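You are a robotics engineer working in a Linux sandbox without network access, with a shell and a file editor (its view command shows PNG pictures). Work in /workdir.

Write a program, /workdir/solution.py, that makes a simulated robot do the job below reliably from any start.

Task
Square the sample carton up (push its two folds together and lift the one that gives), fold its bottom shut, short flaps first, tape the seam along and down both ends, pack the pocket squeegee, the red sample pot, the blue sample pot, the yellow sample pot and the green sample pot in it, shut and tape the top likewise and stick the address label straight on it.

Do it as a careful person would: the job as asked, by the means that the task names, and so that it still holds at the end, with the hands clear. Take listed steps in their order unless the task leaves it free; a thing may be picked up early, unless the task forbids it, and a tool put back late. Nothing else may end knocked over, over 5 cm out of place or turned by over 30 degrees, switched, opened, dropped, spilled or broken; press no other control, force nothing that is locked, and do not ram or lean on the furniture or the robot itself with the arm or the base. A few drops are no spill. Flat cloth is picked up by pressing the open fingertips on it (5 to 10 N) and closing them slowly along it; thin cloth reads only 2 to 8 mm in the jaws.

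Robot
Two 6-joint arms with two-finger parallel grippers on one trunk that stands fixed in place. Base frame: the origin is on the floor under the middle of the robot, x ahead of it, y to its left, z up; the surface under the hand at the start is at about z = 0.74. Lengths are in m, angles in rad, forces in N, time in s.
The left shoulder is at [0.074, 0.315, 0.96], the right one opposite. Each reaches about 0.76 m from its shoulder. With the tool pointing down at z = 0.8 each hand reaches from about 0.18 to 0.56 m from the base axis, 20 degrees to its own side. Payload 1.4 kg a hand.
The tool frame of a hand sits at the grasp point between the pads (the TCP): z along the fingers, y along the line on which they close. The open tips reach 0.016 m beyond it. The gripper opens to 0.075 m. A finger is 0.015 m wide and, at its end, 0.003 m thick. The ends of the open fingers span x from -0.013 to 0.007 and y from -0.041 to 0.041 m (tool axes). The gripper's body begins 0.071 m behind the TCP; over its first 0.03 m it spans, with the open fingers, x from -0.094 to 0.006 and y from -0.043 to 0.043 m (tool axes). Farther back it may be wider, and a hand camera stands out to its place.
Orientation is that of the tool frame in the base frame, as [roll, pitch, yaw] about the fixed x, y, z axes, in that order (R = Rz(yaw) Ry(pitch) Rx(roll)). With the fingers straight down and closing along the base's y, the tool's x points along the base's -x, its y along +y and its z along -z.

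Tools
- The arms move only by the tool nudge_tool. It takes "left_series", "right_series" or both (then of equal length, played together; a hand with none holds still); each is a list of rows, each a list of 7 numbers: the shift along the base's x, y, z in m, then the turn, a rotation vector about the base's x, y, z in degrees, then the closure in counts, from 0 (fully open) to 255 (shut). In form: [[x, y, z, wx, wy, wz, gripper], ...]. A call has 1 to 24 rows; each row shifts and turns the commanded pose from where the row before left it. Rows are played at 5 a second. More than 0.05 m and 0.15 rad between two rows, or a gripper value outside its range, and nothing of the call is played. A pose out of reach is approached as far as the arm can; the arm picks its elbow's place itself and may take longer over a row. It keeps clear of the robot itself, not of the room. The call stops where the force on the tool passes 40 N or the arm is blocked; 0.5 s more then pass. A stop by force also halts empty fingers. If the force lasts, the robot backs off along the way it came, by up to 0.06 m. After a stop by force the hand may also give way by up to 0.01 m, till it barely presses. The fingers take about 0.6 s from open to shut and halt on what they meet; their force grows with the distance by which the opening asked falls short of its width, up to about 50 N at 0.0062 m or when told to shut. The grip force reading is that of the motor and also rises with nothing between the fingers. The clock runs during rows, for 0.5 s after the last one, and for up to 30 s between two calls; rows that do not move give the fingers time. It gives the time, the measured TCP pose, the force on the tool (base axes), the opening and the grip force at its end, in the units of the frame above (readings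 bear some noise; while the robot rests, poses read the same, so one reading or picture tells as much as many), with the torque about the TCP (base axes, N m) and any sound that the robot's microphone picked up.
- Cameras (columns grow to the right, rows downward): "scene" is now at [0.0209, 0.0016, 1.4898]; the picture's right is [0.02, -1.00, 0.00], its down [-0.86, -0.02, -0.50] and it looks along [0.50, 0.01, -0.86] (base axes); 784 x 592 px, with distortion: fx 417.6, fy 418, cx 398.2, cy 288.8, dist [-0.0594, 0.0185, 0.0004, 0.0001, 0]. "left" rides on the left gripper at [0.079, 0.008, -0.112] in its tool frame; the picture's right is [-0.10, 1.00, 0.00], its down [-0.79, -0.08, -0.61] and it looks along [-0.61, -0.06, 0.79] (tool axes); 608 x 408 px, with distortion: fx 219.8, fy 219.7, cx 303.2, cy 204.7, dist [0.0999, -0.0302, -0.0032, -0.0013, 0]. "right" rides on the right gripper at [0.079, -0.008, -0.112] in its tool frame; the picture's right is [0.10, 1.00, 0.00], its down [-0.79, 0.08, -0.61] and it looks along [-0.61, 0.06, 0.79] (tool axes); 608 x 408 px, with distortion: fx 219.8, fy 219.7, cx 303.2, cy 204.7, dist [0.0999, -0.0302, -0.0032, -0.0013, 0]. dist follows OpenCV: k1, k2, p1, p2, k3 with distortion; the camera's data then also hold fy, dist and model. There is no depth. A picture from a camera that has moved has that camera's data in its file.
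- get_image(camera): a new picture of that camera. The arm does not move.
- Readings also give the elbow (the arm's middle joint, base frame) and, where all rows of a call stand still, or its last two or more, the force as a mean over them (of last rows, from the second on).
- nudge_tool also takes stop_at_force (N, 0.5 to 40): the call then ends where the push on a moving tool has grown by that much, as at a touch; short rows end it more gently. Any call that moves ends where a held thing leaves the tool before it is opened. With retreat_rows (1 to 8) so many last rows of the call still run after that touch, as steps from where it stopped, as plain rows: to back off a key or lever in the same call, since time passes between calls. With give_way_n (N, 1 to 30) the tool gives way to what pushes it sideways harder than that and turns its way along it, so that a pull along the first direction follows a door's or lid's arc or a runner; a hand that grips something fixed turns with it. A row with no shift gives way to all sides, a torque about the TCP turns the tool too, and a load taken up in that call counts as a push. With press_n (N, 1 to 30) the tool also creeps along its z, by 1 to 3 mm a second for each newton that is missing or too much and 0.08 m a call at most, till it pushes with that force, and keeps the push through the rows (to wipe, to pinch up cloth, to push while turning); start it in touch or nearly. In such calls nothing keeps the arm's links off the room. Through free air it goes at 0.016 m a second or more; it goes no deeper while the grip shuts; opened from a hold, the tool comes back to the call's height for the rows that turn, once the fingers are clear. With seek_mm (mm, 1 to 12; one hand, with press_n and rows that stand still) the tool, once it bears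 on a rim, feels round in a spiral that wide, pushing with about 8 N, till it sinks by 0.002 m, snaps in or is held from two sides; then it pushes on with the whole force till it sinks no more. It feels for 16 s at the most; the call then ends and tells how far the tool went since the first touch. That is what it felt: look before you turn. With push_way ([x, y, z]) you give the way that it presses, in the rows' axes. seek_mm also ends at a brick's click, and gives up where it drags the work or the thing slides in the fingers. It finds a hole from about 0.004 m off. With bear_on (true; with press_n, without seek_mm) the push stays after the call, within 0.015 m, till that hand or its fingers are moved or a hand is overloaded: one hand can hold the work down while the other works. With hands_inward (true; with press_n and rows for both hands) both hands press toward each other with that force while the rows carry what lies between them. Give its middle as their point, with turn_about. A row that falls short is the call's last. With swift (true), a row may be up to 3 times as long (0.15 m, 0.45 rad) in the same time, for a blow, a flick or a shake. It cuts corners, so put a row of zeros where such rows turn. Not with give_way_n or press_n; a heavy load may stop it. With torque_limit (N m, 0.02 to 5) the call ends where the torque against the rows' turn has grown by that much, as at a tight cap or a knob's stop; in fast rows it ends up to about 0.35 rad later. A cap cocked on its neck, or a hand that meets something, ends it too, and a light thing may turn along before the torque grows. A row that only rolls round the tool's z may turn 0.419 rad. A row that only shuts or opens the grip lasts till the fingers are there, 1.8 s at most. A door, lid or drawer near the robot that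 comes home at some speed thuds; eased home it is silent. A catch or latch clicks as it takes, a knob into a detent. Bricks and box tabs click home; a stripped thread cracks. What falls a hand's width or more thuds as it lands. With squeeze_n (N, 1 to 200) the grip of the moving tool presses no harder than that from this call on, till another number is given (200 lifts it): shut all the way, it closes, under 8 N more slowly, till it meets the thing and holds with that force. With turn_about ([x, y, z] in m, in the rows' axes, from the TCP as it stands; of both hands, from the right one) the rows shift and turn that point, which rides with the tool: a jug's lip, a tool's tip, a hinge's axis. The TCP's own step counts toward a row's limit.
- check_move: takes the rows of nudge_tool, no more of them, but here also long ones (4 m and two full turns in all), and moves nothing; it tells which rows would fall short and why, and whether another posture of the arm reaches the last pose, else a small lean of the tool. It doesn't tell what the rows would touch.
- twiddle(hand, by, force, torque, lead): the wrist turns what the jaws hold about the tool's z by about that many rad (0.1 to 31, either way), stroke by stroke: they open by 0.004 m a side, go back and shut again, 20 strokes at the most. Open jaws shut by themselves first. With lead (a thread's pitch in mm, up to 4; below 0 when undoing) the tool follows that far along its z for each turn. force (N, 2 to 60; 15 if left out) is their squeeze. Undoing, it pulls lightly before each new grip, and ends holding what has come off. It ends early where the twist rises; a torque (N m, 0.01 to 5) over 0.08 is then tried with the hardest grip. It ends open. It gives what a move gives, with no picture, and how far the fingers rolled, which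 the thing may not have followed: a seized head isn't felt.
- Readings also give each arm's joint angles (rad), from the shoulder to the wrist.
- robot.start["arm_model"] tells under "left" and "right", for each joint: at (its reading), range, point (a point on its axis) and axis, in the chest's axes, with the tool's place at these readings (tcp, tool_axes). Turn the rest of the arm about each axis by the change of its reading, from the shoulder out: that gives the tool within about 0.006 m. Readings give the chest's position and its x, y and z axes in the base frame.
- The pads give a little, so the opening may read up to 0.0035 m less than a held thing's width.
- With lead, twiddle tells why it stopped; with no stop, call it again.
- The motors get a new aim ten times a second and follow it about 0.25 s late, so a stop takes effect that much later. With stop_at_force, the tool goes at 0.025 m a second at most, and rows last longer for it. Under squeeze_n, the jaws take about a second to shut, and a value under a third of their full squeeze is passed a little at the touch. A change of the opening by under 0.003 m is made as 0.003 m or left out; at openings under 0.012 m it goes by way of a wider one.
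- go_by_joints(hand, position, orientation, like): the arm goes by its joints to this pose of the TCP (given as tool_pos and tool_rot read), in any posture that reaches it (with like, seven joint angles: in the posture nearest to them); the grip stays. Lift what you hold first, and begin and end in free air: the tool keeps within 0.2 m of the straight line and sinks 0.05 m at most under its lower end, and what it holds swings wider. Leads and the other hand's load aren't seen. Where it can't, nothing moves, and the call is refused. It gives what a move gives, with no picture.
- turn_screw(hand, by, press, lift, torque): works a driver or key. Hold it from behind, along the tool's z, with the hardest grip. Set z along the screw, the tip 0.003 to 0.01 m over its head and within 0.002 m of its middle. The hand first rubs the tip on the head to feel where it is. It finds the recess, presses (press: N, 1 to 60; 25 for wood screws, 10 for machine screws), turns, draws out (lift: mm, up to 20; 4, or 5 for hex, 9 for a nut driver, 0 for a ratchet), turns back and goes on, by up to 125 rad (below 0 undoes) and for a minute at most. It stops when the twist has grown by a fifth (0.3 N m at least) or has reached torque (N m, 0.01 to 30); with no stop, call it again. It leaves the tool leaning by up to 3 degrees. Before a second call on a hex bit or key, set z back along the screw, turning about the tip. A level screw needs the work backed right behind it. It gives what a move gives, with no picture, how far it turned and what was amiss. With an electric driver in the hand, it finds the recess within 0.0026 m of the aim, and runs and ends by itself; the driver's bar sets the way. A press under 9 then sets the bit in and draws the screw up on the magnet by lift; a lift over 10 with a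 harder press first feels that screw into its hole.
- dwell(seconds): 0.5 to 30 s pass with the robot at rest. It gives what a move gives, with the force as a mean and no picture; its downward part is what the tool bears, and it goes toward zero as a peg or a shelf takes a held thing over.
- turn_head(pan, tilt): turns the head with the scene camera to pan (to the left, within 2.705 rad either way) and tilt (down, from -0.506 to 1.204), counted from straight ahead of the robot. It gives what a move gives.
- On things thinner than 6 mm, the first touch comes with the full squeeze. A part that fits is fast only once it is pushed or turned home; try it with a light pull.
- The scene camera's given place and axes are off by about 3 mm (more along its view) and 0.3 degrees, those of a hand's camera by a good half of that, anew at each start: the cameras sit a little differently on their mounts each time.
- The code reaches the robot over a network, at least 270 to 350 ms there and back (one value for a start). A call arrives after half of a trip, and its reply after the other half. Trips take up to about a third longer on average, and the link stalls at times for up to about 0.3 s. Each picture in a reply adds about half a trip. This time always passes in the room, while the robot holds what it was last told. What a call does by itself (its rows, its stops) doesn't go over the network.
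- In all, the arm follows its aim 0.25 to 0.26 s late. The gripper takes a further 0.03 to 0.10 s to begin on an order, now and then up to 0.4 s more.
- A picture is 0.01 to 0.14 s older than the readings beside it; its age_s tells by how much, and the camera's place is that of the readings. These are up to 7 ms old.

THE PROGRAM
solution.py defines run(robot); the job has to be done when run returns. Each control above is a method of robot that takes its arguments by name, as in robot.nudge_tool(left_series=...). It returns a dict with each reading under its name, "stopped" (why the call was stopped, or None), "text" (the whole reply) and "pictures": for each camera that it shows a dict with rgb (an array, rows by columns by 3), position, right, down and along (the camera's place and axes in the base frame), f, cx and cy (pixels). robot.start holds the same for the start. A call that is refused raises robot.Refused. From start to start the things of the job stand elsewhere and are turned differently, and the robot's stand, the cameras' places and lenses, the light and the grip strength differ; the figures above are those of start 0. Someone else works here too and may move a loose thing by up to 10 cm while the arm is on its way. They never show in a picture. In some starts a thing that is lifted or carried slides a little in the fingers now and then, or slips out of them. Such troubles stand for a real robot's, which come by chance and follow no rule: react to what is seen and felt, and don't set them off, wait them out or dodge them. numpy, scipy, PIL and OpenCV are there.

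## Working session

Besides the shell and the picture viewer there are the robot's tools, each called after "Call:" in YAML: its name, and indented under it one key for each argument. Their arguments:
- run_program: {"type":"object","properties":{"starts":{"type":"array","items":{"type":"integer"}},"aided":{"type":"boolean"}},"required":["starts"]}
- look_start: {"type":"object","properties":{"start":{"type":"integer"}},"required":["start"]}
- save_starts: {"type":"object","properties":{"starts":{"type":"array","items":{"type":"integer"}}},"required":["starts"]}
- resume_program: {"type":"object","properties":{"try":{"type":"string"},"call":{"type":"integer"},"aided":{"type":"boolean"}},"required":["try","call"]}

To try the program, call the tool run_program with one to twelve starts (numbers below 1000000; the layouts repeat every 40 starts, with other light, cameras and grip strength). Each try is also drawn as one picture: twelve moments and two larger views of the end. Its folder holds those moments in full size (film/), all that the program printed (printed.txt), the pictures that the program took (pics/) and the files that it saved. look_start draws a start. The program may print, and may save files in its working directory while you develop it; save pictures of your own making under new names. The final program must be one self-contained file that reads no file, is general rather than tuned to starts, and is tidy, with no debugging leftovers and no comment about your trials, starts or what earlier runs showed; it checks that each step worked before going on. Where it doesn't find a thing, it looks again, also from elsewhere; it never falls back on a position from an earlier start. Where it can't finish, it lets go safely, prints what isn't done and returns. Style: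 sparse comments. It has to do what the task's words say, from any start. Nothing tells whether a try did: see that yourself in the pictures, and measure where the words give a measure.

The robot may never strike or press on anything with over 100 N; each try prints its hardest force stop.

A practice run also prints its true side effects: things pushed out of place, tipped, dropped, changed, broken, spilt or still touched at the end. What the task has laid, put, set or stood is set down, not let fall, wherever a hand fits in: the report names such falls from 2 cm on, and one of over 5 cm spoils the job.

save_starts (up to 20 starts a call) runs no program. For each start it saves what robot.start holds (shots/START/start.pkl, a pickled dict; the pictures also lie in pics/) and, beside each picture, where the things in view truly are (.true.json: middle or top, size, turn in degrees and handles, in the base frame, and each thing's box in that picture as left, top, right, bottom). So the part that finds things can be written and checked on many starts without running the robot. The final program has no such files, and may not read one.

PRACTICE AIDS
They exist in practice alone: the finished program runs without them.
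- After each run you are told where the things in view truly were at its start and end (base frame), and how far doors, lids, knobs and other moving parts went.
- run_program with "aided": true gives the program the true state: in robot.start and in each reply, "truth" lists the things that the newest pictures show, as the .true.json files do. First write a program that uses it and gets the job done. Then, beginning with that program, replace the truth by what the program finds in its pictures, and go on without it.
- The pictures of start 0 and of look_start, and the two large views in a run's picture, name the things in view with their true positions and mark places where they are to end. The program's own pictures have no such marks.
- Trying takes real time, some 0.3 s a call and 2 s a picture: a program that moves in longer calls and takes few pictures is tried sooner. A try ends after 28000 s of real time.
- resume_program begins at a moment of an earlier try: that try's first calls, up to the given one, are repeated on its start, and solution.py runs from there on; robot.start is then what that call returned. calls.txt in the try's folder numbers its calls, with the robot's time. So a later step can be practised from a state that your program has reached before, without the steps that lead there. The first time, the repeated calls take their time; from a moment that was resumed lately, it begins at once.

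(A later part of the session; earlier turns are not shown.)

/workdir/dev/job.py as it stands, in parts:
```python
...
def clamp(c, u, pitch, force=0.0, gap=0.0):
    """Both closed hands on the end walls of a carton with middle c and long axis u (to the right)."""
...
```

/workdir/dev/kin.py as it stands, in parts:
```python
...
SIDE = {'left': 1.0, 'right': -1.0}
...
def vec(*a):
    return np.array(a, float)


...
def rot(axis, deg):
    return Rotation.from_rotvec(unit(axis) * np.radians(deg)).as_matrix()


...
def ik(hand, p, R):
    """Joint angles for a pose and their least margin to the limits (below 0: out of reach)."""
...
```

```bash
cd /workdir/dev; cat job.py gun.py e23.py
```

```text
HALF_L, HALF_W = 0.107, 0.0765
TIP = vec(-0.003, 0, 0.016)


def leaning(toward, deg, camera):
    """Tool axes for fingers that point down while the hand leans toward a level direction."""
    a = np.radians(deg)
    return frame(-unit(toward) * np.sin(a) - Z * np.cos(a), camera)


def touch(point, R, force=(0, 0, 0), tip=TIP):
    return pressing((point - R @ tip, R), force, point)


def both(body, poses, **options):
    return body.move(**{h: [p[h] for p in poses] for h in SIDE}, **options)


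def clamp(c, u, pitch, force=0.0, gap=0.0):
    """Both closed hands on the end walls of a carton with middle c and long axis u (to the right)."""
    poses = {}
    for h in SIDE:
        n = -SIDE[h] * u
        R = rot(u, pitch) @ leaning(n, 42, np.cross(u, Z))
        poses[h] = touch(c + (HALF_L + gap) * n, R, -force * n, vec(-0.003, 0, 0.0165))
    return poses


def short_flap(h, rim, u, a, moment=0.0):
    n, near, t = -SIDE[h] * u, np.cross(u, Z), np.radians(a)
    out, r = n * np.cos(t) + Z * np.sin(t), np.interp(a, (80, 135), (0.06, 0.042))
    point = rim + HALF_L * n + r * (Z * np.cos(t) - n * np.sin(t)) + 0.003 * out + 0.032 * near
    return touch(point, leaning(n, np.interp(a, (0, 90, 135), (35, 28, 16)), near), -moment / r * out)


def fold_short(body, rim, u):
    def at(a, loaded=True):
        return {h: short_flap(h, rim, u, a, loaded * np.interp(a, (-5, 0, 30, 140), (0, 0.08, 0.2, 0.42))) for h in SIDE}
    both(body, [at(-25)])
    body.settle('left', 'right')
    both(body, [at(a) for a in range(-15, 136, 10)], step=0.012)
    tell(body, 'short deep'); body.look(); angles(body)
    body.call('dwell', seconds=30)
    both(body, [at(a, max(0.0, (a - 85) / 50)) for a in range(125, 54, -10)], step=0.015)
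    both(body, [{h: shifted(p, 0.06 * Z - 0.05 * SIDE[h] * u) for h, p in at(55, 0).items()}])


def long_flap(h, rim, u, a, moment=0.0):
    n, t = SIDE[h] * np.cross(Z, u), np.radians(a)
    out = n * np.cos(t) + Z * np.sin(t)
    point = rim + 0.004 * Z + HALF_W * n + 0.054 * (Z * np.cos(t) - n * np.sin(t)) + 0.003 * out - 0.004 * SIDE[h] * u
    if h == 'left':
        R, tip = leaning(0.3 * n - u, 50, -n), vec(0.006, 0, 0.016)
    else:
        R, tip = leaning(n + 0.6 * u, 48, n + 0.6 * u), vec(np.interp(a, (0, 70), (-0.01, 0.005)), 0, 0.016)
    return touch(point, R, -moment / 0.054 * out, tip)


def holding(rim, u, s, force, height=0.0):
    return touch(rim + (0.006 + height) * Z + s * u, leaning(-u, 45, -u), -force * Z, vec(0.007, 0, 0.016))


def fold_long(body, rim, u):
    def at(a, loaded=True):
        return {h: long_flap(h, rim, u, a, loaded * np.interp(a, (-5, 0, 20, 90), (0, 0.15, 0.35, 0.5))) for h in SIDE}
    both(body, [{h: shifted(p, 0.04 * Z) for h, p in at(-22).items()}, at(-22)])
    body.settle('left', 'right')
    for a in (-8, 0, 5, 10, 16, 23, 30, 38, 46, 54, 62, 70, 78, 85, 88):
        body.follow([at(a)], step=0.012)
        if a in (16, 38, 62, 88):
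            tell(body, f'long {a} {body.extra("left").round(1)} {body.extra("right").round(1)}')
            body.look(); angles(body)
    body.call('dwell', seconds=30)
    body.follow([at(a, max(0.0, (a - 50) / 40)) for a in range(80, 39, -10)], step=0.015)
    body.relax('left', 'right')
    both(body, [at(20, 0)], step=0.015)
    body.move(right=shifted(at(10, 0)['right'], 0.04 * Z + 0.1 * u), left=shifted(at(20, 0)['left'], 0.04 * Z))
    tell(body, 'free'); body.look(); angles(body)


def hold_down(body, rim, u, s):
    body.jaws(left=0.07, rows=1)
    body.move(left=holding(rim, u, s, 0, 0.08))
    body.move(left=holding(rim, u, s, 0, 0.05))
    body.settle('left')
    body.follow([{'left': holding(rim, u, s, f, z)} for f, z in ((2, 0.032), (5, 0.022), (9, 0.012), (14, 0.002))], step=0.012)
    body.jaws(left=0.036)
    body.follow([{'left': holding(rim, u, s, 18)}] * 2, yielding=('left',), step=0.012)
    tell(body, 'held'); body.look(); angles(body)


def carry(body, c, u, c1, u1):
    both(body, [clamp(c + 0.1 * Z, u, 30, 0, 0.04), clamp(c, u, 22, 0, 0.02)])
    body.settle('left', 'right')
    both(body, [clamp(c, u, 22), clamp(c, u, 22, 6), clamp(c + 0.02 * Z, u, 22, 6), clamp(c1 + 0.02 * Z, u1, 22, 6),
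                clamp(c1 - 0.002 * Z, u1, 22, 6), clamp(c1, u1, 22), clamp(c1, u1, 22, 0, 0.03)], step=0.012, turn=0.05)
    both(body, [clamp(c1 + 0.15 * Z, u1, 45, 0, 0.03)])


ROLLER = vec(0.139, -0.049, 0)
GRIP_AT = vec(-0.055, -0.017, -0.006)
GRIP = rot(Y, -15) @ DOWN @ rot(Z, 180)


def upright_gun(u, lean):
    """The gun's axes, nose down, to lay tape along -u."""
    return rot(np.cross(Z, u), -lean) @ np.column_stack([-Z, u, np.cross(u, Z)])


def rolling(point, G, force=(0, 0, 0)):
    return pressing((point + G @ (GRIP_AT - ROLLER), G @ GRIP), force, point)


def roller_now(body):
    p, R = body.pose('right')
    G = R @ GRIP.T
    return p + G @ (ROLLER - GRIP_AT), G


def take_gun(body, o, yaw):
    g = o + rot(Z, yaw) @ GRIP_AT
    while body.margin('right', (g, rot(Z, yaw) @ GRIP)) < 0.1:
        yaw += 2
    R = rot(Z, yaw) @ GRIP
    body.jaws(right=0.07, rows=1)
    swing(body, right=(g + 0.2 * Z, rot(Z, 15) @ R))
    body.move(right=(g + 0.05 * Z, R))
    body.settle('right')
    body.move(right=(g, R), step=0.015)
    body.settle('right')
    body.jaws(right=0, rows=5)
    body.load['right'] = 3.7, GRIP.T @ (vec(0.015, 0, 0) - GRIP_AT)
    body.move(right=[(g + 0.1 * Z, R), (g + vec(0, 0.05, 0.25), rot(Z, 15) @ R)], step=0.025)


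def corner_hold(top, u, force, height=0.0):
    w = np.cross(Z, u)
    return touch(top - 0.07 * u + 0.054 * w + height * Z, leaning(w - u, 58, vec(-1, 1, 0)), -force * Z, vec(0.004, 0, 0.016))


def lay_tape(body, rim, u):
    top, end, r = rim + 0.006 * Z, HALF_L + 0.002, 0.012

    def go(*way):
        ok = body.move(right=[rolling(top + s * u + z * Z, upright_gun(u, lean), f) for s, z, lean, f in way], step=0.008, turn=0.05)
        gtell(body, f'{way[-1][0]:.3f} {way[-1][1]:.3f} {way[-1][2]} {ok}', top, u)
    body.move(right=rolling(top + (end + r + 0.015) * u - 0.055 * Z, upright_gun(u, 5)), step=0.025)
    body.settle('right')
    go((end + r, -0.055, 5, 0 * u), (end + r, -0.055, 5, -4 * u))
    go((end + r, -0.012, 5, -4 * u))
    go((end + r, -0.008, 5, -1 * u), (end + r, 0.018, 8, -0.5 * u))
    go((end - 0.012, 0.018, 12, 0 * u))
    body.settle('right')
    go((end - 0.014, r, 12, 0 * u), (end - 0.016, r, 12, -6 * Z))
    go((0.025, r, 15, -9 * Z))
    body.look(); angles(body)
    keep(body, 'half', rim=rim, u=u)
    body.relax('left')
    p = pressing(body.pose('left'))
    body.move(left=[shifted(p, 0.02 * Z)], step=0.015)
    body.jaws(left=0, rows=1)
    body.move(left=[corner_hold(top, u, 0, 0.03), corner_hold(top, u, 0, 0.012)], step=0.02)
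    body.settle('left')
    body.follow([{'left': corner_hold(top, u, f)} for f in (3, 8, 12, 12)], yielding=('left',), step=0.012)
    body.look(); angles(body)
    go((-0.02, r, 20, -8 * Z), (-0.085, r, 36, -8 * Z))
    go((-0.1, r, 42, -4 * Z), (-end - 0.008, 0.006, 45, -2 * Z))
    body.look(); angles(body)
    go((-end - r, -0.012, 47, 0 * u), (-end - r, -0.014, 47, 4 * u))
    go((-end - r, -0.058, 47, 4 * u))
    body.look(); angles(body)
    keep(body, 'down', rim=rim, u=u)
    for lean in (42, 37, 32):
        go((-end - r, -0.058, lean, 4 * u))
    go((-end - r, -0.058, 32, 0 * u), (-end - 0.03, -0.05, 30, 0 * u), (-end - 0.03, 0.0, 22, 0 * u))
    go((-end - 0.02, 0.06, 15, 0 * u))
    body.move(right=rolling(top + 0.2 * u + 0.07 * Z, upright_gun(u, 10)))
    body.look(); angles(body)


def run(robot):
    b, m = restore(robot, '030_start16', 'short')
    fix_frame(b)
    carry(b, vec(*m['rim'][:2], 0.87), m['u'], vec(0.425, -0.09, 0.87), rot(Z, -52) @ X)
    b.look(); angles(b)
    rim, u = standing(b); log(rim, u)
    keep(b, 'turned', rim=rim, u=u)
    fold_long(b, rim, u)
    keep(b, 'long')
    take_gun(b, vec(0.407, -0.555, 0.769), 7)
    b.look(); angles(b)
    rim, u = standing(b); log(rim, u)
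    hold_down(b, rim, u, -0.04)
    rim, u = standing(b); log(rim, u)
    swing(b, right=rolling(rim + 0.18 * u + 0.07 * Z, upright_gun(u, 5)))
    keep(b, 'held', rim=rim, u=u)
    lay_tape(b, rim, u)
    keep(b, 'taped', rim=rim, u=u)
```

```bash
cd /workdir/dev; cat dbg.py geo.py k7.py show.sh build.sh zoom.py dv.py
```

```text
import pickle, time, os, sys, traceback
np.set_printoptions(precision=4, suppress=True, linewidth=200)
LOG = open('log.txt', 'w')


def log(*a):
    print(*a, file=LOG, flush=True)


class Counted:
    def __init__(self, robot, n=0):
        self._r, self.n, self.start, self.Refused = robot, n, robot.start, robot.Refused
        self.truth = {t['name']: t for t in robot.start.get('truth') or []}
        self.fresh = []
        self.pics = 0

    def __getattr__(self, name):
        f = getattr(self._r, name)

        def g(**kw):
            r = f(**kw)
            self.n += 1
            if r.get('truth'):
                self.fresh = [t['name'] for t in r['truth']]
                self.truth.update({t['name']: t for t in r['truth']})
            if name != 'get_image':
                extra = [l for l in r['text'].split('\n') if not l.startswith(('time_s', 'left_', 'right_', 'chest', 'head pan', 'left joints', 'right joints'))]
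                if r.get('stopped') or extra:
                    log(f'  #{self.n} {name}', [e[:160] for e in extra if not e.startswith('stops so far')] or '')
            return r
        return g


_look = Body.look


def _dbg_look(self, camera='scene'):
    v = _look(self, camera)
    n = self.robot.n
    v.n = n
    v.truth = {k: self.robot.truth[k] for k in self.robot.fresh}
    os.makedirs('v', exist_ok=True)
    pickle.dump(v.__dict__, open(f'v/{n:04d}_{camera}.pkl', 'wb'))
    cv2.imwrite(f'v/{n:04d}_{camera}.jpg', v.rgb[..., ::-1] if camera == 'scene' else v.rgb[::-1, ::-1, ::-1], [1, 95])
    return v


Body.look = _dbg_look


RAW = []


def tell(b, tag='', hands=('left', 'right')):
    RAW.append((b.robot.n, tag, dict(b.sent), {k: v for k, v in b.last.items() if k not in ('pictures', 'truth', 'text')}))
    pickle.dump(RAW, open('raw.pkl', 'wb'))
    s = f'#{b.robot.n} t={b.last["time_s"]} {tag}'
    for h in hands:
        (p, R), (p0, R0) = b.pose(h), b.aim(h)
        s += f' | {h[0]} {(p * 1000).round()} lag {((p - p0) * 1000).round()} {np.degrees(logm(R @ R0.T)).round(1)} F {b.force(h).round()} w {b.width(h) * 1000:.1f}'
    log(s)


def angles(b):
    T = b.robot.truth
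    log('   ', ' '.join(''.join(w[0] for w in k[14:].split()).replace('f', 'F', 1 if 'front' in k else 0).rstrip('f') + f"={T[k]['now']:g}" for k in sorted(b.robot.fresh) if 'now' in T[k]),
        *[(k[-6:], T[k]['centre'], T[k]['yaw'], T[k]['tilt']) for k in b.robot.fresh if k in ('sample carton', 'red tape gun')])


def keep(b, tag, **more):
    d = {k: v for k, v in b.__dict__.items() if k not in ('robot', 'cal')}
    d['last'] = {k: v for k, v in b.last.items() if k != 'pictures'}
    pickle.dump((d, {h: c.x for h, c in b.cal.items()}, b.robot.n, b.robot.truth, more), open(f'state_{tag}.pkl', 'wb'))
    log(f'KEEP {tag} at call {b.robot.n} t={b.last["time_s"]}')


def restore(robot, run, tag):
    d, cal, n, truth, more = pickle.load(open(f'/workdir/runs/{run}/state_{tag}.pkl', 'rb'))
    b = Body.__new__(Body)
    b.__dict__.update(d)
    b.robot = Counted(robot, n)
    b.robot.truth = truth
    b.cal = {h: Calibration(h, x) for h, x in cal.items()}
    if not hasattr(b, 'goal'):
        b.goal = {h: pressing(b.cal[h].true(*b.sent[h])) for h in SIDE}
        b.trim = {h: np.zeros(6) for h in SIDE}
        b.load = {h: (0.0, np.zeros(3)) for h in SIDE}
    return b, more


def eye_pose(b, h, target, eye, axis=(-0.3, 0, 1)):
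    """Hand pose whose camera stands at eye and sees target; the roll with the best margin."""
    a, d, best = unit(axis), unit(target - eye), None
    R0 = Rotation.align_vectors([d], [a])[0].as_matrix()
    for r in range(0, 360, 10):
        R = rot(d, r) @ R0
        pose = eye - R @ vec(0.079, 0, -0.112), R
        m = min(b.margin(h, pose), 0.5) + pose[0][2] * 0.5
        if best is None or m > best[0]:
            best = m, pose
    log('eye pose margin', round(b.margin(h, best[1]), 2), best[1][0])
    return best[1]


def resume_raw(robot, run, tag, raw_run, n, **grip):
    b, m = restore(robot, run, tag)
    b.robot.n = n
    b.last = robot.start
    b.sent = [r for r in pickle.load(open(f'/workdir/runs/{raw_run}/raw.pkl', 'rb')) if r[0] <= n][-1][2]
    b.grip.update(grip)
    return b, m


def carton_truth(b):
    """Front wall's frame from the newest picture."""
    T = b.robot.truth
    c = T['sample carton inside'] if 'sample carton inside' in b.robot.fresh else None
    if 'sample carton' in b.robot.fresh:
        c = T['sample carton']
        return vec(*c['centre'][:2], TABLE), rot(Z, c['yaw'])
    C = rot(Z, c['yaw'])
    return vec(*c['top'][:2], TABLE) + 0.0445 * C[:, 1], C


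def wall_angle(b):
    T = b.robot.truth
    for k in b.robot.fresh:
        if k.endswith(('left wall', 'right wall')): return T[k]['now']
    return 180 - T['sample carton back wall']['now']


def stand_truth(b):
    """Middle, long axis and shear of the standing carton."""
    T = b.robot.truth
    f = [k for k in b.robot.fresh if k.startswith('sample carton')]
    pts = {k[14:].split()[0]: vec(*T[k]['pivot']) if 0 else vec(*T[k]['centre']) for k in f if k.endswith('wall')}
    if 'sample carton' in f: pts['front'] = vec(*T['sample carton']['centre'])
    for k in f:
        if k.endswith('flap') and k.split()[2] not in pts: pts[k.split()[2]] = vec(*T[k]['pivot'])
    return pts


_move = Body.move


def _dbg_move(self, left=None, right=None, **kw):
    for h, w in (('left', left), ('right', right)):
        if w is None: continue
        w = w if isinstance(w, list) else [w]
        ms = [self.cal[h].joints(*p[:2]) for p in w]
        k = int(np.argmin([m for _, m in ms])); q, m = ms[k]
        if m < 0.08:
            log(f'  !! #{self.robot.n + 1} {h} margin {m:.2f} at {k}/{len(w)} j{int(np.argmin(np.minimum(q - Q_MIN, Q_MAX - q))) + 1} {w[k][0].round(3)}')
    return _move(self, left=left, right=right, **kw)


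Body.move = _dbg_move


def fix_frame(b, d=(0.011, 0.002, 0.001)):
    d = vec(*d)
    for h in SIDE:
        x = b.cal[h].x.copy(); x[6:9] += d
        b.cal[h] = Calibration(h, x); b.goal[h] = shifted(b.goal[h], d)


def standing(b):
    P = stand_truth(b)
    u = unit((P['right'] - P['left']) * vec(1, 1, 0)) if 'right' in P and 'left' in P else None
    if u is None:
        c = b.robot.truth['sample carton inside']
        return vec(*c['top'][:2], 0.913), rot(Z, c['yaw']) @ X
    return vec(*(0.5 * (P['left'] + P['right']))[:2], 0.913), u


def gtell(b, tag, rim, u):
    r, G = roller_now(b)
    p, R = b.aim('right')
    r0 = p + R @ GRIP.T @ (ROLLER - GRIP_AT)
    C = np.column_stack([u, np.cross(Z, u), Z])
    log(f'#{b.robot.n} {tag} roller {((r - rim) @ C * 1000).round()} lag {((r - r0) @ C * 1000).round()} F {(b.force("right") @ C).round()} Fl {(b.force("left") @ C).round()} l {((b.pose("left")[0] - rim) @ C * 1000).round()}')
from dv import *
exec(open('/workdir/dev/job.py').read()); exec(open('/workdir/dev/gun.py').read())
def seg(a,b,r,n=8): return [np.r_[a+t*(b-a),r] for t in np.linspace(0,1,n)]
def balls(h,pose,width=0.02):
    p,R=pose[:2]; q,m=ik(h,p,R); P=chain(h,q)[2]; T=lambda *v:p+R@vec(*v)
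    B=seg(P[1],P[2],.04)+seg(P[2],P[3],.042,12)+seg(P[3],P[4],.04,3)+seg(P[4],T(-.044,0,-.11),.034,4)
    for y in (-.025,.025): B+=seg(T(-.075,y,-.087),T(-.012,y,-.087),.02,4)
    B+=seg(T(0,0,-.115),T(.079,0,-.118),.008,6)+[np.r_[T(.083,0,-.118),.018]]
    for s in (-1,1):
        for t in np.linspace(0,1,6): B.append(np.r_[T(-.003-.025*t,s*(width/2+.012*t),.012-.08*t),.006+.016*t])
    return np.array(B),m,q
def gun_balls(pose):
    p,R=pose[:2]; G=R@GRIP.T; o=p-G@GRIP_AT
    B=seg(o+G@vec(-.145,-.017,0),o+G@vec(-.03,-.017,0),.015)
    for a in range(0,360,30):
        for z in (-.016,.016): B.append(np.r_[o+G@vec(.036+.042*np.cos(np.radians(a)),.009+.042*np.sin(np.radians(a)),z),.013])
    return np.array(B+seg(o+G@vec(.139,-.049,-.02),o+G@vec(.139,-.049,.02),.012,3))
def gap(A,B): return (np.linalg.norm(A[:,None,:3]-B[None,:,:3],axis=2)-A[:,None,3]-B[None,:,3]).min()
def post(A): return (np.hypot(A[:,0],A[:,1])-A[:,3]-.025).min()
def slab(A):
    A=A[8:]; dx=np.maximum(A[:,0]-.165,0); dz=np.maximum(A[:,2]-.895,0)
    return (np.hypot(dx,dz)-A[:,3]).min()
from geo import *
import geo
for alpha in (15,0,30):
  geo.GRIP=GRIP=rot(Y,-alpha)@DOWN@rot(Z,180)
  for c in ((0.40,-0.09),(0.46,-0.09)):
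    for az in (-60,-52,-45,-38,-30):
        s=f'a{alpha} {c} {az}'
        for top in (0.919,0.85):
            u=rot(Z,az)@X; w=np.cross(Z,u); rim=vec(*c,top)
            way=[geo.rolling(rim+a*u+z*Z,upright_gun(u,l)) for a,z,l in ((.14,-.055,5),(0.04,0.012,15),(-.03,.012,20),(-.08,.012,30),(-.115,.008,42),(-.121,-.02,47),(-.121,-.055,47),(-.17,-.055,47))]
            Rb=[balls('right',p) for p in way]; A=[np.r_[b[0],geo.gun_balls(p)] for b,p in zip(Rb,way)]
            best=(-1,)
            for sh in (-0.08,-0.04,0,0.04):
                for laz in range(0,91,15):
                    for tilt in (30,40,50,60):
                        d=rot(Z,laz)@w
                        for cam in (0,60,-60):
                            L=touch(rim+sh*u+0.052*w,leaning(d,tilt,rot(Z,cam)@vec(-.7,.7,0)))
                            B,m,q=balls('left',L,0)
                            if m>0.15 and B[:,2].min()>top-0.002:
                                g=min(gap(a,B) for a in A[1:])
                                gg=min(gap(a,B[:-12]) for a in A[1:])
                                best=max(best,(round(min(g,0.015)+gg,3),round(g,3),round(gg,3),sh,laz,tilt,cam))
            s+=f' | m {min(b[1] for b in Rb):.2f} post {min(post(b[0]) for b in Rb):.3f} slab {min(slab(b[0]) for b in Rb):.3f} L {best[1:]}'
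        print(s,flush=True)
#!/bin/bash
# show.sh [cols scale] : log and montage of the newest run
cd /workdir; R=$(ls -d runs/* | tail -1); echo $R; cut -c1-${W:-230} $R/log.txt; tail -5 $R/printed.txt; [ -n "$1" ] && python3 dev/mont.py a $1 $2 $3 $R/v/*.jpg
#!/bin/bash
# build.sh exp.py : development build
cd /workdir/dev; cat kin.py cam.py arms.py see.py $(cat parts.txt 2>/dev/null) dbg.py "$@" > ../solution.py; python3 -m py_compile ../solution.py
from dv import *
# zoom.py x y z halfwidth halfheight scale cols [first] : crops of the newest run's scene pictures
a=[float(x) for x in sys.argv[1:]]
R=sorted(glob.glob('/workdir/runs/*'))[-1]; ims=[]
for f in sorted(glob.glob(R+'/v/*scene.pkl'))[int(a[7]) if len(a)>7 else 0:]:
    v=View.__new__(View); v.__dict__.update(pickle.load(open(f,'rb')))
    c=v.project(vec(*a[:3])).astype(int); w,h=int(a[3]),int(a[4])
    im=cv2.resize(v.rgb[max(0,c[1]-h):c[1]+h,max(0,c[0]-w):c[0]+w,::-1],None,fx=a[5],fy=a[5],interpolation=cv2.INTER_CUBIC)
    im=(255*(im/255.)**0.7).astype(np.uint8); cv2.putText(im,str(v.n),(3,14),0,0.5,(0,255,255),1); ims.append(im)
sheet('b',ims,int(a[6]))
import os, pickle, json, sys, glob, time
for _f in ('kin','cam','arms','see'): exec(open(f'/workdir/dev/{_f}.py').read())
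np.set_printoptions(precision=4,suppress=True,linewidth=160)
def load(path):
    pic,last,truth=pickle.load(open(path,'rb'))
    return View(pic),last,{t['name']:t for t in (truth or [])}
def lv(run,n):
    f=glob.glob(f'/workdir/runs/{run}*/v/{n:04d}_*.pkl')[0]
    v=View.__new__(View); v.__dict__.update(pickle.load(open(f,'rb'))); return v
def start_view(s,cam='scene'):
    d=pickle.load(open(f'/workdir/shots/{s}/start.pkl','rb')); v=View(d['pictures'][cam]); v.name=cam; v.given=v.p,v.R
    v.hands={h:(np.array(d[h+'_tool_pos']),Rotation.from_euler('xyz',d[h+'_tool_rot']).as_matrix(),d[h+'_gripper_width']) for h in SIDE}
    v.truth={t['name']:t for t in json.load(open(f'/workdir/shots/{s}/pics/000_{cam}.true.json'))['things']}
    return v
def ortho(v,o,ex,ey,ur,vr,res=0.0005,grid=0.01,gain=1.0):
    us=np.arange(ur[0],ur[1]-1e-9,res); vs=np.arange(vr[1],vr[0]+1e-9,-res)
    P=o+us[None,:,None]*ex+vs[:,None,None]*ey
    px=v.project(P).astype(np.float32)
    im=cv2.remap(v.rgb,px[...,0],px[...,1],cv2.INTER_CUBIC)[...,::-1]
    im=(255*(im/255.)**(1/gain)).astype(np.uint8).copy()
    if grid:
        for u in np.arange(np.ceil(ur[0]/grid)*grid,ur[1],grid):
            for w in np.arange(np.ceil(vr[0]/grid)*grid,vr[1],grid):
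                c=(int(round((u-ur[0])/res)),int(round((vr[1]-w)/res)))
                big=abs(u/grid/5-round(u/grid/5))<.01 and abs(w/grid/5-round(w/grid/5))<.01
                cv2.circle(im,c,2 if big else 1 if grid/res>25 else 0,(255,255,0),-1)
                if big: cv2.putText(im,f'{u*1000:.0f},{w*1000:.0f}',(c[0]+3,c[1]-3),0,0.33,(255,255,0),1,cv2.LINE_AA)
    return im
def sheet(name,ims,cols):
    H=max(a.shape[0] for a in ims);W=max(a.shape[1] for a in ims)
    ims=[cv2.copyMakeBorder(a,0,H-a.shape[0],0,W-a.shape[1],0) for a in ims]
    while len(ims)%cols: ims.append(np.zeros_like(ims[0]))
    cv2.imwrite('/workdir/pics/'+name+'.png',np.vstack([np.hstack(ims[i:i+cols]) for i in range(0,len(ims),cols)]))
```

```bash
cd /workdir/dev; cat cam.py see.py
```

```text
class View:
    """A picture with its camera. R's columns are the picture's right, down and along."""

    def __init__(self, pic):
        self.rgb = np.ascontiguousarray(pic['rgb'])
        self.p = np.array(pic['position'], float)
        u, _, vt = np.linalg.svd(np.column_stack([pic['right'], pic['down'], pic['along']]))
        self.R = u @ vt
        self.K = np.array([[pic['f'], 0, pic['cx']], [0, pic.get('fy', pic['f']), pic['cy']], [0, 0, 1.0]])
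        self.dist = np.array(pic.get('dist', np.zeros(5)), float)
        self.h, self.w = self.rgb.shape[:2]

    def project(self, pts):
        c = (np.asarray(pts, float) - self.p) @ self.R
        depth = np.maximum(c[..., 2], 1e-3)
        x, y = c[..., 0] / depth, c[..., 1] / depth
        k1, k2, p1, p2, k3 = self.dist
        r2 = np.minimum(x * x + y * y, 3.0)
        s = 1 + r2 * (k1 + r2 * (k2 + r2 * k3))
        u = x * s + 2 * p1 * x * y + p2 * (r2 + 2 * x * x)
        v = y * s + p1 * (r2 + 2 * y * y) + 2 * p2 * x * y
        return np.stack([self.K[0, 0] * u + self.K[0, 2], self.K[1, 1] * v + self.K[1, 2]], -1)

    def rays(self, px):
        px = np.asarray(px, float)
        n = cv2.undistortPointsIter(px.reshape(-1, 1, 2), self.K, self.dist, None, None, (3, 30, 1e-6)).reshape(-1, 2)
        return (np.c_[n, np.ones(len(n))] @ self.R.T).reshape(px.shape[:-1] + (3,))

    def on_plane(self, px, z):
        d = self.rays(px)
        return self.p + d * ((z - self.p[2]) / d[..., 2:3])

    def sample(self, pts, img=None):
        px = self.project(pts).astype(np.float32)
        return cv2.remap(self.rgb if img is None else img, px[..., 0], px[..., 1], cv2.INTER_LINEAR)


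TABLE = 0.74
PARK = {h: (vec(0.27, 0.52 * SIDE[h], 0.99), rot(Z, 35 * SIDE[h]) @ rot(Y, -25) @ DOWN) for h in SIDE}


def box_corners(lo, hi):
    return np.array([[x, y, z] for x in (lo[0], hi[0]) for y in (lo[1], hi[1]) for z in (lo[2], hi[2])])


def hand_hulls(width):
    """Convex pieces that cover a hand, in tool axes."""
    w = width / 2
    hulls = [box_corners((-0.094, -0.05, -0.11), (0.008, 0.05, -0.069))]
    for s in (-1, 1):
        hulls.append(np.r_[box_corners((-0.013, s * w, 0.016), (0.007, s * (w + 0.004), 0.016)),
                           box_corners((-0.06, s * w, -0.085), (0.008, s * (w + 0.034), -0.06))])
    return hulls


def robot_mask(view, hands=None):
    """Where the robot may stand in front of the table."""
    mask = np.zeros((view.h, view.w), np.uint8)
    ball = box_corners((-1, -1, -1), (1, 1, 1)) * 0.6
    ball = np.r_[ball, np.eye(3), -np.eye(3)]
    solids = [box_corners((-0.1, -0.42, 0.85), (0.165, 0.42, 0.895))]
    for h, (p, R, width) in view.hands.items():
        if hands is not None and h not in hands:
            continue
        solids += [p + c @ R.T for c in hand_hulls(width)]
        if h != view.name:
            P = chain(h, ik(h, p, R)[0])[2]
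            links = [(P[0], P[1], 0.055), (P[1], P[2], 0.055), (P[2], P[3], 0.055), (P[3], P[4], 0.055),
                     (P[4], p + R @ vec(-0.044, 0, -0.1), 0.04),
                     (p + R @ vec(-0.02, 0, -0.13), p + R @ vec(0.085, 0, -0.122), 0.028)]
            solids += [np.r_[a + r * ball, b + r * ball] for a, b, r in links]
    for pts in solids:
        i, j = np.triu_indices(len(pts), 1)
        pts = np.concatenate([pts[i] + t * (pts[j] - pts[i]) for t in np.linspace(0, 1, 7)])
        c = (pts - view.p) @ view.R
        pts = pts[c[:, 2] > 0.45 * np.linalg.norm(c, axis=1)]
        if len(pts) > 2:
            cv2.fillConvexPoly(mask, cv2.convexHull(view.project(pts).astype(np.int32)), 1)
    mask = cv2.dilate(mask, np.ones((7, 7), np.uint8))
    mask[:3] = mask[-3:] = 1
    mask[:, :3] = mask[:, -3:] = 1
    return mask


def brightness(view):
    return cv2.GaussianBlur(np.log(view.rgb.astype(np.float32).mean(2) + 20), (0, 0), 0.8)


def along_edges(edges, spacing):
    points, tangents = [], []
    for a, b in edges:
        n = max(2, int(np.linalg.norm(b - a) / spacing))
        points += [a + t * (b - a) for t in (np.arange(n) + 0.5) / n]
        tangents += [unit(b - a)] * n
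    return np.array(points), np.array(tangents)


def flat_outline():
    """Outline of the flat carton about the middle of its lower long wall, anticlockwise."""
    a, b = 0.122, 0.126
    lines = [(-0.1, -a, 0.042, -a), (0.049, -b, 0.25, -b), (0.25, b, 0.049, b), (0.042, a, -0.1, a),
             (0.2505, -b, 0.2505, -0.055), (0.2545, -0.045, 0.2545, 0.045), (0.2505, 0.055, 0.2505, b),
             (-0.1005, a, -0.1005, 0.052), (-0.1045, 0.045, -0.1045, -0.045), (-0.1005, -0.052, -0.1005, -a)]

    def point(u, v):
        return vec(u, v, min(0.013, 0.0075 + (u + 0.105) * 0.035))
    return along_edges([(point(*l[:2]), point(*l[2:])) for l in lines], 0.008)


def on_table(x):
    return vec(x[0], x[1], TABLE), _rz(x[2])


def bright_edges(view, light, mask, points, inward, reach):
    """For each model point the strongest rise in brightness nearby, across its edge."""
    px = view.project(points)
    t = view.project(points + 0.002 * np.cross(inward, Z)) - px
    normal = np.c_[-t[:, 1], t[:, 0]] / (np.linalg.norm(t, axis=1)[:, None] + 1e-9)
    normal *= np.sign((normal * (view.project(points + 0.002 * inward) - px)).sum(1))[:, None]
    s = np.arange(-reach, reach + 0.1, 0.25)
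    line = px[:, None] + normal[:, None] * s[None, :, None]
    where = [line[..., 1], line[..., 0]]
    hidden = map_coordinates(mask, where, order=0, cval=1) > 0
    rise = np.gradient(map_coordinates(light, where, order=1, mode='nearest'), axis=1) * 4 * ~hidden
    k = rise.argmax(1)
    seen = ~hidden[:, len(s) // 2] & ((points - view.p) @ view.R[:, 2] > 0.03)
    return line[np.arange(len(px)), k], normal, seen & (rise.max(1) > 0.03) & (k > 0) & (k < len(s) - 1), seen


def find_flat(view):
    """Place and turn of the flat carton in a picture from the head, and how well it fits (0 to 1)."""
    points, tangents = flat_outline()
    inward = np.cross(Z, tangents)
    light, mask, cell = brightness(view), robot_mask(view), 0.003
    xs, ys = np.arange(-0.05, 0.95, cell), np.arange(-0.7, 0.7, cell)
    grid = np.stack([*np.meshgrid(xs, ys, indexing='ij'), np.full((len(xs), len(ys)), TABLE + 0.012)], -1)
    top = cv2.GaussianBlur(view.sample(grid, light), (0, 0), 1.0)
    free = view.sample(grid, 1.0 - mask.astype(np.float32)) > 0.99
    gx, gy = [g * free for g in np.gradient(top)]
    i0, i1, j0, j1 = 85, 235, 120, 345
    best = (-1e9,)
    for yaw in np.radians(np.arange(-150, -29, 1.5)):
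        R = _rz(yaw)
        score = np.zeros((i1 - i0, j1 - j0), np.float32)
        for (di, dj), n in zip(np.round((points[::2] @ R.T)[:, :2] / cell).astype(int).clip(-85, 95), inward[::2] @ R.T):
            part = np.s_[i0 + di:i1 + di, j0 + dj:j1 + dj]
            score += np.clip(gx[part] * n[0] + gy[part] * n[1], -0.02, 0.06)
        i, j = np.unravel_index(score.argmax(), score.shape)
        best = max(best, (score[i, j], xs[i0 + i], ys[j0 + j], yaw))
    x = np.array(best[1:])
    for reach in (4, 3, 2):
        o, R = on_table(x)
        target, normal, ok, seen = bright_edges(view, light, mask, o + points @ R.T, inward @ R.T, reach)

        def error(x):
            o, R = on_table(x)
            return ((view.project(o + points[ok] @ R.T) - target[ok]) * normal[ok]).sum(1)
        if ok.sum() < 20:
            return x, 0.0
        x = least_squares(error, x, loss='cauchy', f_scale=0.7).x
    return x, (abs(error(x)) < 1.5).sum() / len(points)


def survey_poses(body, h, flat, count, seed):
    """Varied postures from which the hand's camera sees most of the flat carton."""
    o, R = on_table(flat)
    middle = o + R @ vec(0.075, 0, 0.01)
    rng, found = np.random.default_rng(seed), []
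    for _ in range(3000):
        R = rot(Z, -SIDE[h] * rng.uniform(-20, 120)) @ rot(X, rng.uniform(-40, 40)) @ rot(Y, rng.uniform(-40, 25)) @ DOWN
        eye = middle - R @ unit(vec(-0.22, 0, 1)) * rng.uniform(0.29, 0.36)
        p = eye - R @ vec(0.079, 0, -0.112)
        q, margin = body.cal[h].joints(p, R)
        if margin > 0.25 and 0.88 < p[2] < 1.02 and eye[2] > 0.97 and 0.24 < p[0] < middle[0] + 0.04:
            found.append((q, (p, R)))
    chosen = [min(found, key=lambda f: np.linalg.norm(f[0][3:] - vec(1.0, PI / 2, 0)))]
    while len(chosen) < count:
        chosen.append(max(found, key=lambda f: min(np.linalg.norm(f[0] - c[0]) for c in chosen)))
    way = chosen[:1]
    rest = chosen[1:]
    while rest:
        way.append(rest.pop(int(np.argmin([np.linalg.norm(c[0] - way[-1][0]) for c in rest]))))
    return [pose for _, pose in way]


class Survey:
    """Fits both arms and the head's camera to pictures of the flat carton."""

    def __init__(self, body, view, flat):
        self.body, self.shots = body, []
        self.points, tangents = flat_outline()
        self.inward = np.cross(Z, tangents)
        self.x = np.r_[flat, np.zeros(42)]
        self.sigma = np.r_[1.0, 1.0, 1.0, 0.003, 0.003, 0.005, np.radians([0.25] * 3), Calibration.SIGMA, Calibration.SIGMA]
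        self.prior = self.x.copy()
        self.add(view)

    @staticmethod
    def part(h):
        return np.s_[9:27] if h == 'left' else np.s_[27:45]

    def place(self, view, x):
        if view.name == 'scene':
            p, R = view.given
            view.p, view.R = p + R @ x[3:6], R @ expm(x[6:9])
        else:
            view.p, view.R = Calibration(view.name, x[self.part(view.name)]).camera(view.reading, *view.given)

    def error(self, shot, x):
        view, target, normal, ok = shot
        self.place(view, x)
        o, R = on_table(x)
        return ((view.project(o + self.points[ok] @ R.T) - target[ok]) * normal[ok]).sum(1)

    def solve(self, shots, free, scale):
        def full(y):
            x = self.x.copy()
            x[free] = y
            return x

        def errors(y):
            x = full(y)
            e = np.concatenate([self.error(s, x) for s in shots]) / scale
            return np.r_[0.5 * np.sign(e) * np.sqrt(np.log1p(e * e)), ((x - self.prior) / self.sigma)[free]]
        return full(least_squares(errors, self.x[free], x_scale=self.sigma[free].clip(0, 0.05), max_nfev=12).x)

    def match(self, view, light, mask, x, reach):
        self.place(view, x)
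        o, R = on_table(x)
        *found, seen = bright_edges(view, light, mask, o + self.points @ R.T, self.inward @ R.T, reach)
        return (view, *found), seen.sum()

    def add(self, view):
        light, mask = brightness(view), robot_mask(view)
        if view.name == 'scene':
            self.shots.append(self.match(view, light, mask, self.x, 3)[0])
            return True
        known = [s for s in self.shots if s[0].name == view.name]
        free, before, best = self.part(view.name), self.x, (0.6, None, None)
        for reaches in ((8, 5, 3, 2), (28, 18, 12, 8, 5, 3, 2), (16, 12, 8, 5, 3, 2)):
            self.x = before
            for reach in reaches:
                shot, seen = self.match(view, light, mask, self.x, reach)
                self.x = self.solve(known + [shot], free, max(1.0, reach / 4))
            share = (abs(self.error(shot, self.x)) < 1.5).sum() / max(seen, 60)
            if share > best[0]:
                best = share, self.x, shot
            if share > 0.9:
                break
        self.x = before
        if best[1] is None:
            return False
        self.x = best[1]
        self.shots.append(best[2])
        self.apply()
        return True

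    def apply(self):
        for h in SIDE:
            self.body.cal[h] = Calibration(h, self.x[self.part(h)].copy())
            self.body.goal[h] = pressing(self.body.cal[h].true(*self.body.sent[h]))
        self.body.head = self.x[3:9].copy()

    def finish(self):
        self.x = self.solve(self.shots, np.s_[:], 1.0)
        self.apply()
        return self.x[:3].copy()


def swing(body, **goals):
    """Moves through free air, evenly in the joints."""
    ways = {}
    for h, goal in goals.items():
        q0, q1 = (body.cal[h].joints(*pose[:2])[0] for pose in (body.aim(h), goal))
        body.trim[h] = np.zeros(6)
        ways[h] = q0, q1
    n = max(int(np.ceil(np.abs(q1 - q0).max() / 0.095)) for q0, q1 in ways.values()) + 1
    return body.move(**{h: [body.cal[h].true(*chain(h, q0 + (q1 - q0) * (k + 1) / n)[:2]) for k in range(n)]
                        for h, (q0, q1) in ways.items()}, step=0.049, turn=0.148)


def calibrate(body):
    swing(body, **PARK)
    body.call('turn_head', pan=-0.1, tilt=1.0)
    view = body.look()
    flat, fit = find_flat(view)
    if fit < 0.5:
        raise Trouble('the flat carton was not found')
    survey = Survey(body, view, flat)
    for h in SIDE:
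        good = 0
        for pose in survey_poses(body, h, flat, 6, 0):
            swing(body, **{h: pose})
            good += survey.add(body.look(h))
        swing(body, **{h: PARK[h]})
        if good < 3:
            raise Trouble(f'the {h} hand could not be checked against the carton')
    return survey.finish()
```

```bash
cd /workdir/dev; cat > k8.py <<'E'
from geo import *
for cx in (0.40,0.43,0.46):
  for az in (-90,-70,-60,-52,-45):
    u=rot(Z,az)@X; s=f'{cx} {az}'
    for h in SIDE:
        s+=' | '+h[0]+' '+' '.join(f"{ik(h,*clamp(vec(cx,-0.09,0.87),u,p)[h][:2])[1]:5.2f}" for p in range(-20,81,10))
    print(s)
E
python3 k8.py; cat e14.py; cat e10.py | head -40
```

```text
0.4 -90 | l  0.53  0.76  0.87  0.94  1.02  0.88  0.74  0.61  0.50  0.37  0.04 | r  0.16  0.38  0.60  0.79  0.78  0.77  0.64  0.49  0.34  0.22 -0.04
0.4 -70 | l  0.81  0.94  0.91  0.81  0.72  0.64  0.55  0.48  0.41  0.36  0.06 | r -0.52 -0.17  0.10  0.33  0.56  0.67  0.60  0.52  0.44  0.37  0.31
0.4 -60 | l  0.76  0.80  0.76  0.70  0.65  0.60  0.55  0.51  0.47  0.43  0.20 | r -0.57 -0.49 -0.26  0.05  0.28  0.49  0.57  0.47  0.37  0.26  0.17
0.4 -52 | l  0.56  0.61  0.66  0.66  0.64  0.62  0.61  0.59  0.57  0.50  0.39 | r -0.70 -0.53 -0.45 -0.31  0.03  0.25  0.43  0.46  0.35  0.23  0.10
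0.4 -45 | l  0.38  0.45  0.50  0.56  0.61  0.67  0.69  0.65  0.49  0.35  0.23 | r -0.89 -0.69 -0.49 -0.42 -0.36  0.00  0.18  0.32  0.35  0.23  0.11
0.43 -90 | l  0.39  0.65  0.86  0.93  1.00  1.00  0.85  0.72  0.60  0.43  0.11 | r  0.05  0.29  0.53  0.77  0.79  0.78  0.76  0.60  0.46  0.34  0.06
0.43 -70 | l  0.80  0.92  1.04  0.93  0.83  0.74  0.64  0.56  0.49  0.41  0.10 | r -0.52 -0.42 -0.07  0.22  0.48  0.67  0.60  0.53  0.45  0.38  0.32
0.43 -60 | l  0.80  0.84  0.87  0.81  0.75  0.69  0.63  0.58  0.53  0.49  0.20 | r -0.74 -0.50 -0.39 -0.20  0.16  0.40  0.57  0.48  0.37  0.27  0.18
0.43 -52 | l  0.60  0.65  0.71  0.75  0.72  0.69  0.67  0.64  0.61  0.58  0.36 | r -0.99 -0.77 -0.53 -0.36 -0.28  0.11  0.33  0.46  0.35  0.23  0.10
0.43 -45 | l  0.43  0.49  0.55  0.61  0.67  0.73  0.74  0.71  0.55  0.41  0.30 | r -1.19 -0.98 -0.76 -0.53 -0.35 -0.29  0.02  0.20  0.32  0.23  0.10
0.46 -90 | l  0.13  0.42  0.73  0.92  0.99  1.05  0.98  0.84  0.72  0.48  0.19 | r -0.12  0.19  0.45  0.71  0.79  0.78  0.77  0.73  0.58  0.46  0.14
0.46 -70 | l  0.79  0.91  1.03  1.06  0.95  0.84  0.74  0.65  0.58  0.44  0.15 | r -0.69 -0.43 -0.30  0.06  0.37  0.65  0.60  0.53  0.46  0.39  0.33
0.46 -60 | l  0.84  0.88  0.92  0.92  0.85  0.78  0.71  0.65  0.60  0.53  0.22 | r -1.04 -0.80 -0.54 -0.29 -0.10  0.28  0.55  0.48  0.38  0.27  0.19
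0.46 -52 | l  0.63  0.69  0.75  0.81  0.81  0.77  0.74  0.70  0.67  0.64  0.35 | r -1.29 -1.07 -0.83 -0.58 -0.32 -0.19  0.18  0.42  0.35  0.23  0.11
0.46 -45 | l  0.47  0.53  0.60  0.66  0.73  0.80  0.80  0.77  0.61  0.48  0.38 | r -1.48 -1.27 -1.05 -0.83 -0.59 -0.36 -0.22 -0.01  0.19  0.23  0.10


def run(robot):
    b, m = restore(robot, '019_start16', 'sq')
    c0, B0 = vec(0.334, -0.146, TABLE + 0.078), rot(Z, -91)
    be = np.radians(48)
    local = {}
    for h in SIDE:
        local[h] = rot(X, 66) @ frame(SIDE[h] * X * np.cos(be) - Z * np.sin(be), -Y)
    def hands(c, B, f=0.0, gap=0.0):
        out = {}
        for h in SIDE:
            n = -SIDE[h] * B[:, 0]; R = B @ local[h]; q = c + (0.105 + gap) * n
            out[h] = pressing((q - R @ vec(-0.003, 0, 0.019), R), -f * n, q)
        return out
    def go(steps, **kw):
        H = [hands(*s) for s in steps]
        log('margins', [round(float(min(b.margin(h, k[h]) for k in H)), 2) for h in SIDE])
        return b.move(left=[k['left'] for k in H], right=[k['right'] for k in H], **kw)
    swing(b, **hands(c0 + 0.12 * Z, B0, 0, 0.035))
    go([(c0, B0, 0, 0.025)]); b.settle('left', 'right'); tell(b, 'beside')
    go([(c0, B0, 0, 0), (c0, B0, 6, 0)], step=0.008, rest=2); tell(b, 'clamped')
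    c1 = vec(0.39, -0.08, TABLE + 0.145)
    ca = c0 + 0.07 * Z + 0.03 * X
    go([(c0 + 0.03 * Z, B0, 6), (ca, B0, 6)], step=0.02); 
    go([(ca + (c1 - ca) * s + 0.04 * np.sin(PI * s) * Z, rot(Y, 86 * s) @ B0, 6) for s in np.linspace(0.1, 1, 10)], step=0.02, turn=0.09); tell(b, 'turned'); b.look(); angles(b)
    B1 = rot(Y, 86) @ B0; c2 = vec(0.39, -0.08, TABLE + 0.122)
    go([(c2, B1, 6)], step=0.01, rest=2); 
    go([(c2, B1, 0, 0.0), (c2, B1, 0, 0.03)], step=0.008); 
    go([(c2 + 0.05 * Z, rot(Y, 50) @ B0, 0, 0.08)]); tell(b, 'free'); b.look(); angles(b)
    keep(b, 'inv')
    P = stand_truth(b); log(P)
    c = 0.5 * (P['left'] + P['right']); c[2] = 0.913; u = unit((P['right'] - P['left']) * vec(1, 1, 0))
    def tip(h, a, r=0.055, up=0.0):
        n = -SIDE[h] * u; t = np.radians(a); tilt = np.radians(np.interp(a, (0, 90, 125), (35, 30, 24)))
        R = frame(-n * np.sin(tilt) - Z * np.cos(tilt), np.cross(u, Z))
        r = np.interp(a, (60, 120), (r, 0.048))
        q = c + 0.103 * n + r * (Z * np.cos(t) - n * np.sin(t)) + 0.004 * (n * np.cos(t) + Z * np.sin(t)) + 0.015 * np.cross(u, Z) + up * Z
        return q - R @ vec(-0.003, 0, 0.016), R
    def fold(a0, a1, **kw):
        A = np.linspace(a0, a1, int(abs(a1 - a0) / 10) + 2)
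        log('margins', [round(float(min(b.margin(h, tip(h, a)) for a in A)), 2) for h in SIDE])
        b.move(**{h: [tip(h, a) for a in A] for h in SIDE}, step=0.012, **kw)
    b.move(**{h: tip(h, -25) for h in SIDE}); b.settle('left', 'right')
    fold(-25, 45); tell(b, 'a45'); b.look(); angles(b)
    fold(45, 90); tell(b, 'a90'); b.look(); angles(b)
    fold(90, 20); b.look(); angles(b)
    fold(20, 130); tell(b, 'a130'); b.look(); angles(b)
    fold(130, 40); b.look(); angles(b)
    fold(40, 130); b.call('dwell', seconds=30); tell(b, 'a130')
    fold(130, 40); b.look(); angles(b)
    b.call('dwell', seconds=20); b.look(); angles(b)
    keep(b, 'short')


def run(robot):
    b, m = restore(robot, '015_start16', 'sq')
    o, C = vec(0.339, -0.071, TABLE), rot(Z, -91)
    U, V = C[:, 0], C[:, 1]
    at = lambda u, v, w: o + C @ vec(u, v, w)
    RR = frame(-Z, -V)
    p, R = b.aim('left')
    b.move(left=(p + 0.02 * Z, R)); b.move(left=(p + 0.09 * U + 0.02 * Z, R), right=(at(0.3, 0, 0.22), RR), step=0.012)
    b.look(); angles(b)
    o, C = carton_truth(b); U, V = C[:, 0], C[:, 1]
    def left(u, w, tilt=48):
        RL = frame(np.sin(np.radians(tilt)) * U - np.cos(np.radians(tilt)) * Z, -V)
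        return at(u, -0.01, w) - RL @ vec(-0.003, 0, 0.016), RL
    def fold(th, deep=0.0, steep=0.0):
        t = np.radians(th)
        f = at(0.105 + 0.152 * np.cos(t), -0.025, 0.004 + 0.152 * np.sin(t))
        d = unit(unit(at(-0.105, -0.025, 0) - f) - steep * Z)
        return f + deep * d - 0.008 * Z + 0.011 * U, RR
    b.move(left=left(-0.108, -0.004), right=fold(60, -0.03), step=0.012)
    b.move(right=[fold(a, 0.018) for a in range(60, 121, 5)], step=0.012)
    tell(b, '120'); b.look(); angles(b)
    b.move(right=[fold(120, 0.022, 1.0)], step=0.012)
    b.move(left=[left(-0.2, 0.04), left(-0.26, 0.14)], step=0.02)
    tell(b, '120 alone'); b.look(); angles(b)
    keep(b, 'alone', o=o, C=C)
    for goal in (150, 162):
        b.move(right=[fold(a, 0.012, 1.0) for a in np.linspace(120, goal, 8)], step=0.012)
        tell(b, f'th {goal}'); b.look(); angles(b)
    b.move(right=[fold(a, 0.0, 1.0) for a in np.linspace(goal, 80, 14)], step=0.015)
    b.look(); angles(b)
    b.move(right=fold(80, -0.08))
    keep(b, 'sq', o=o, C=C)
```

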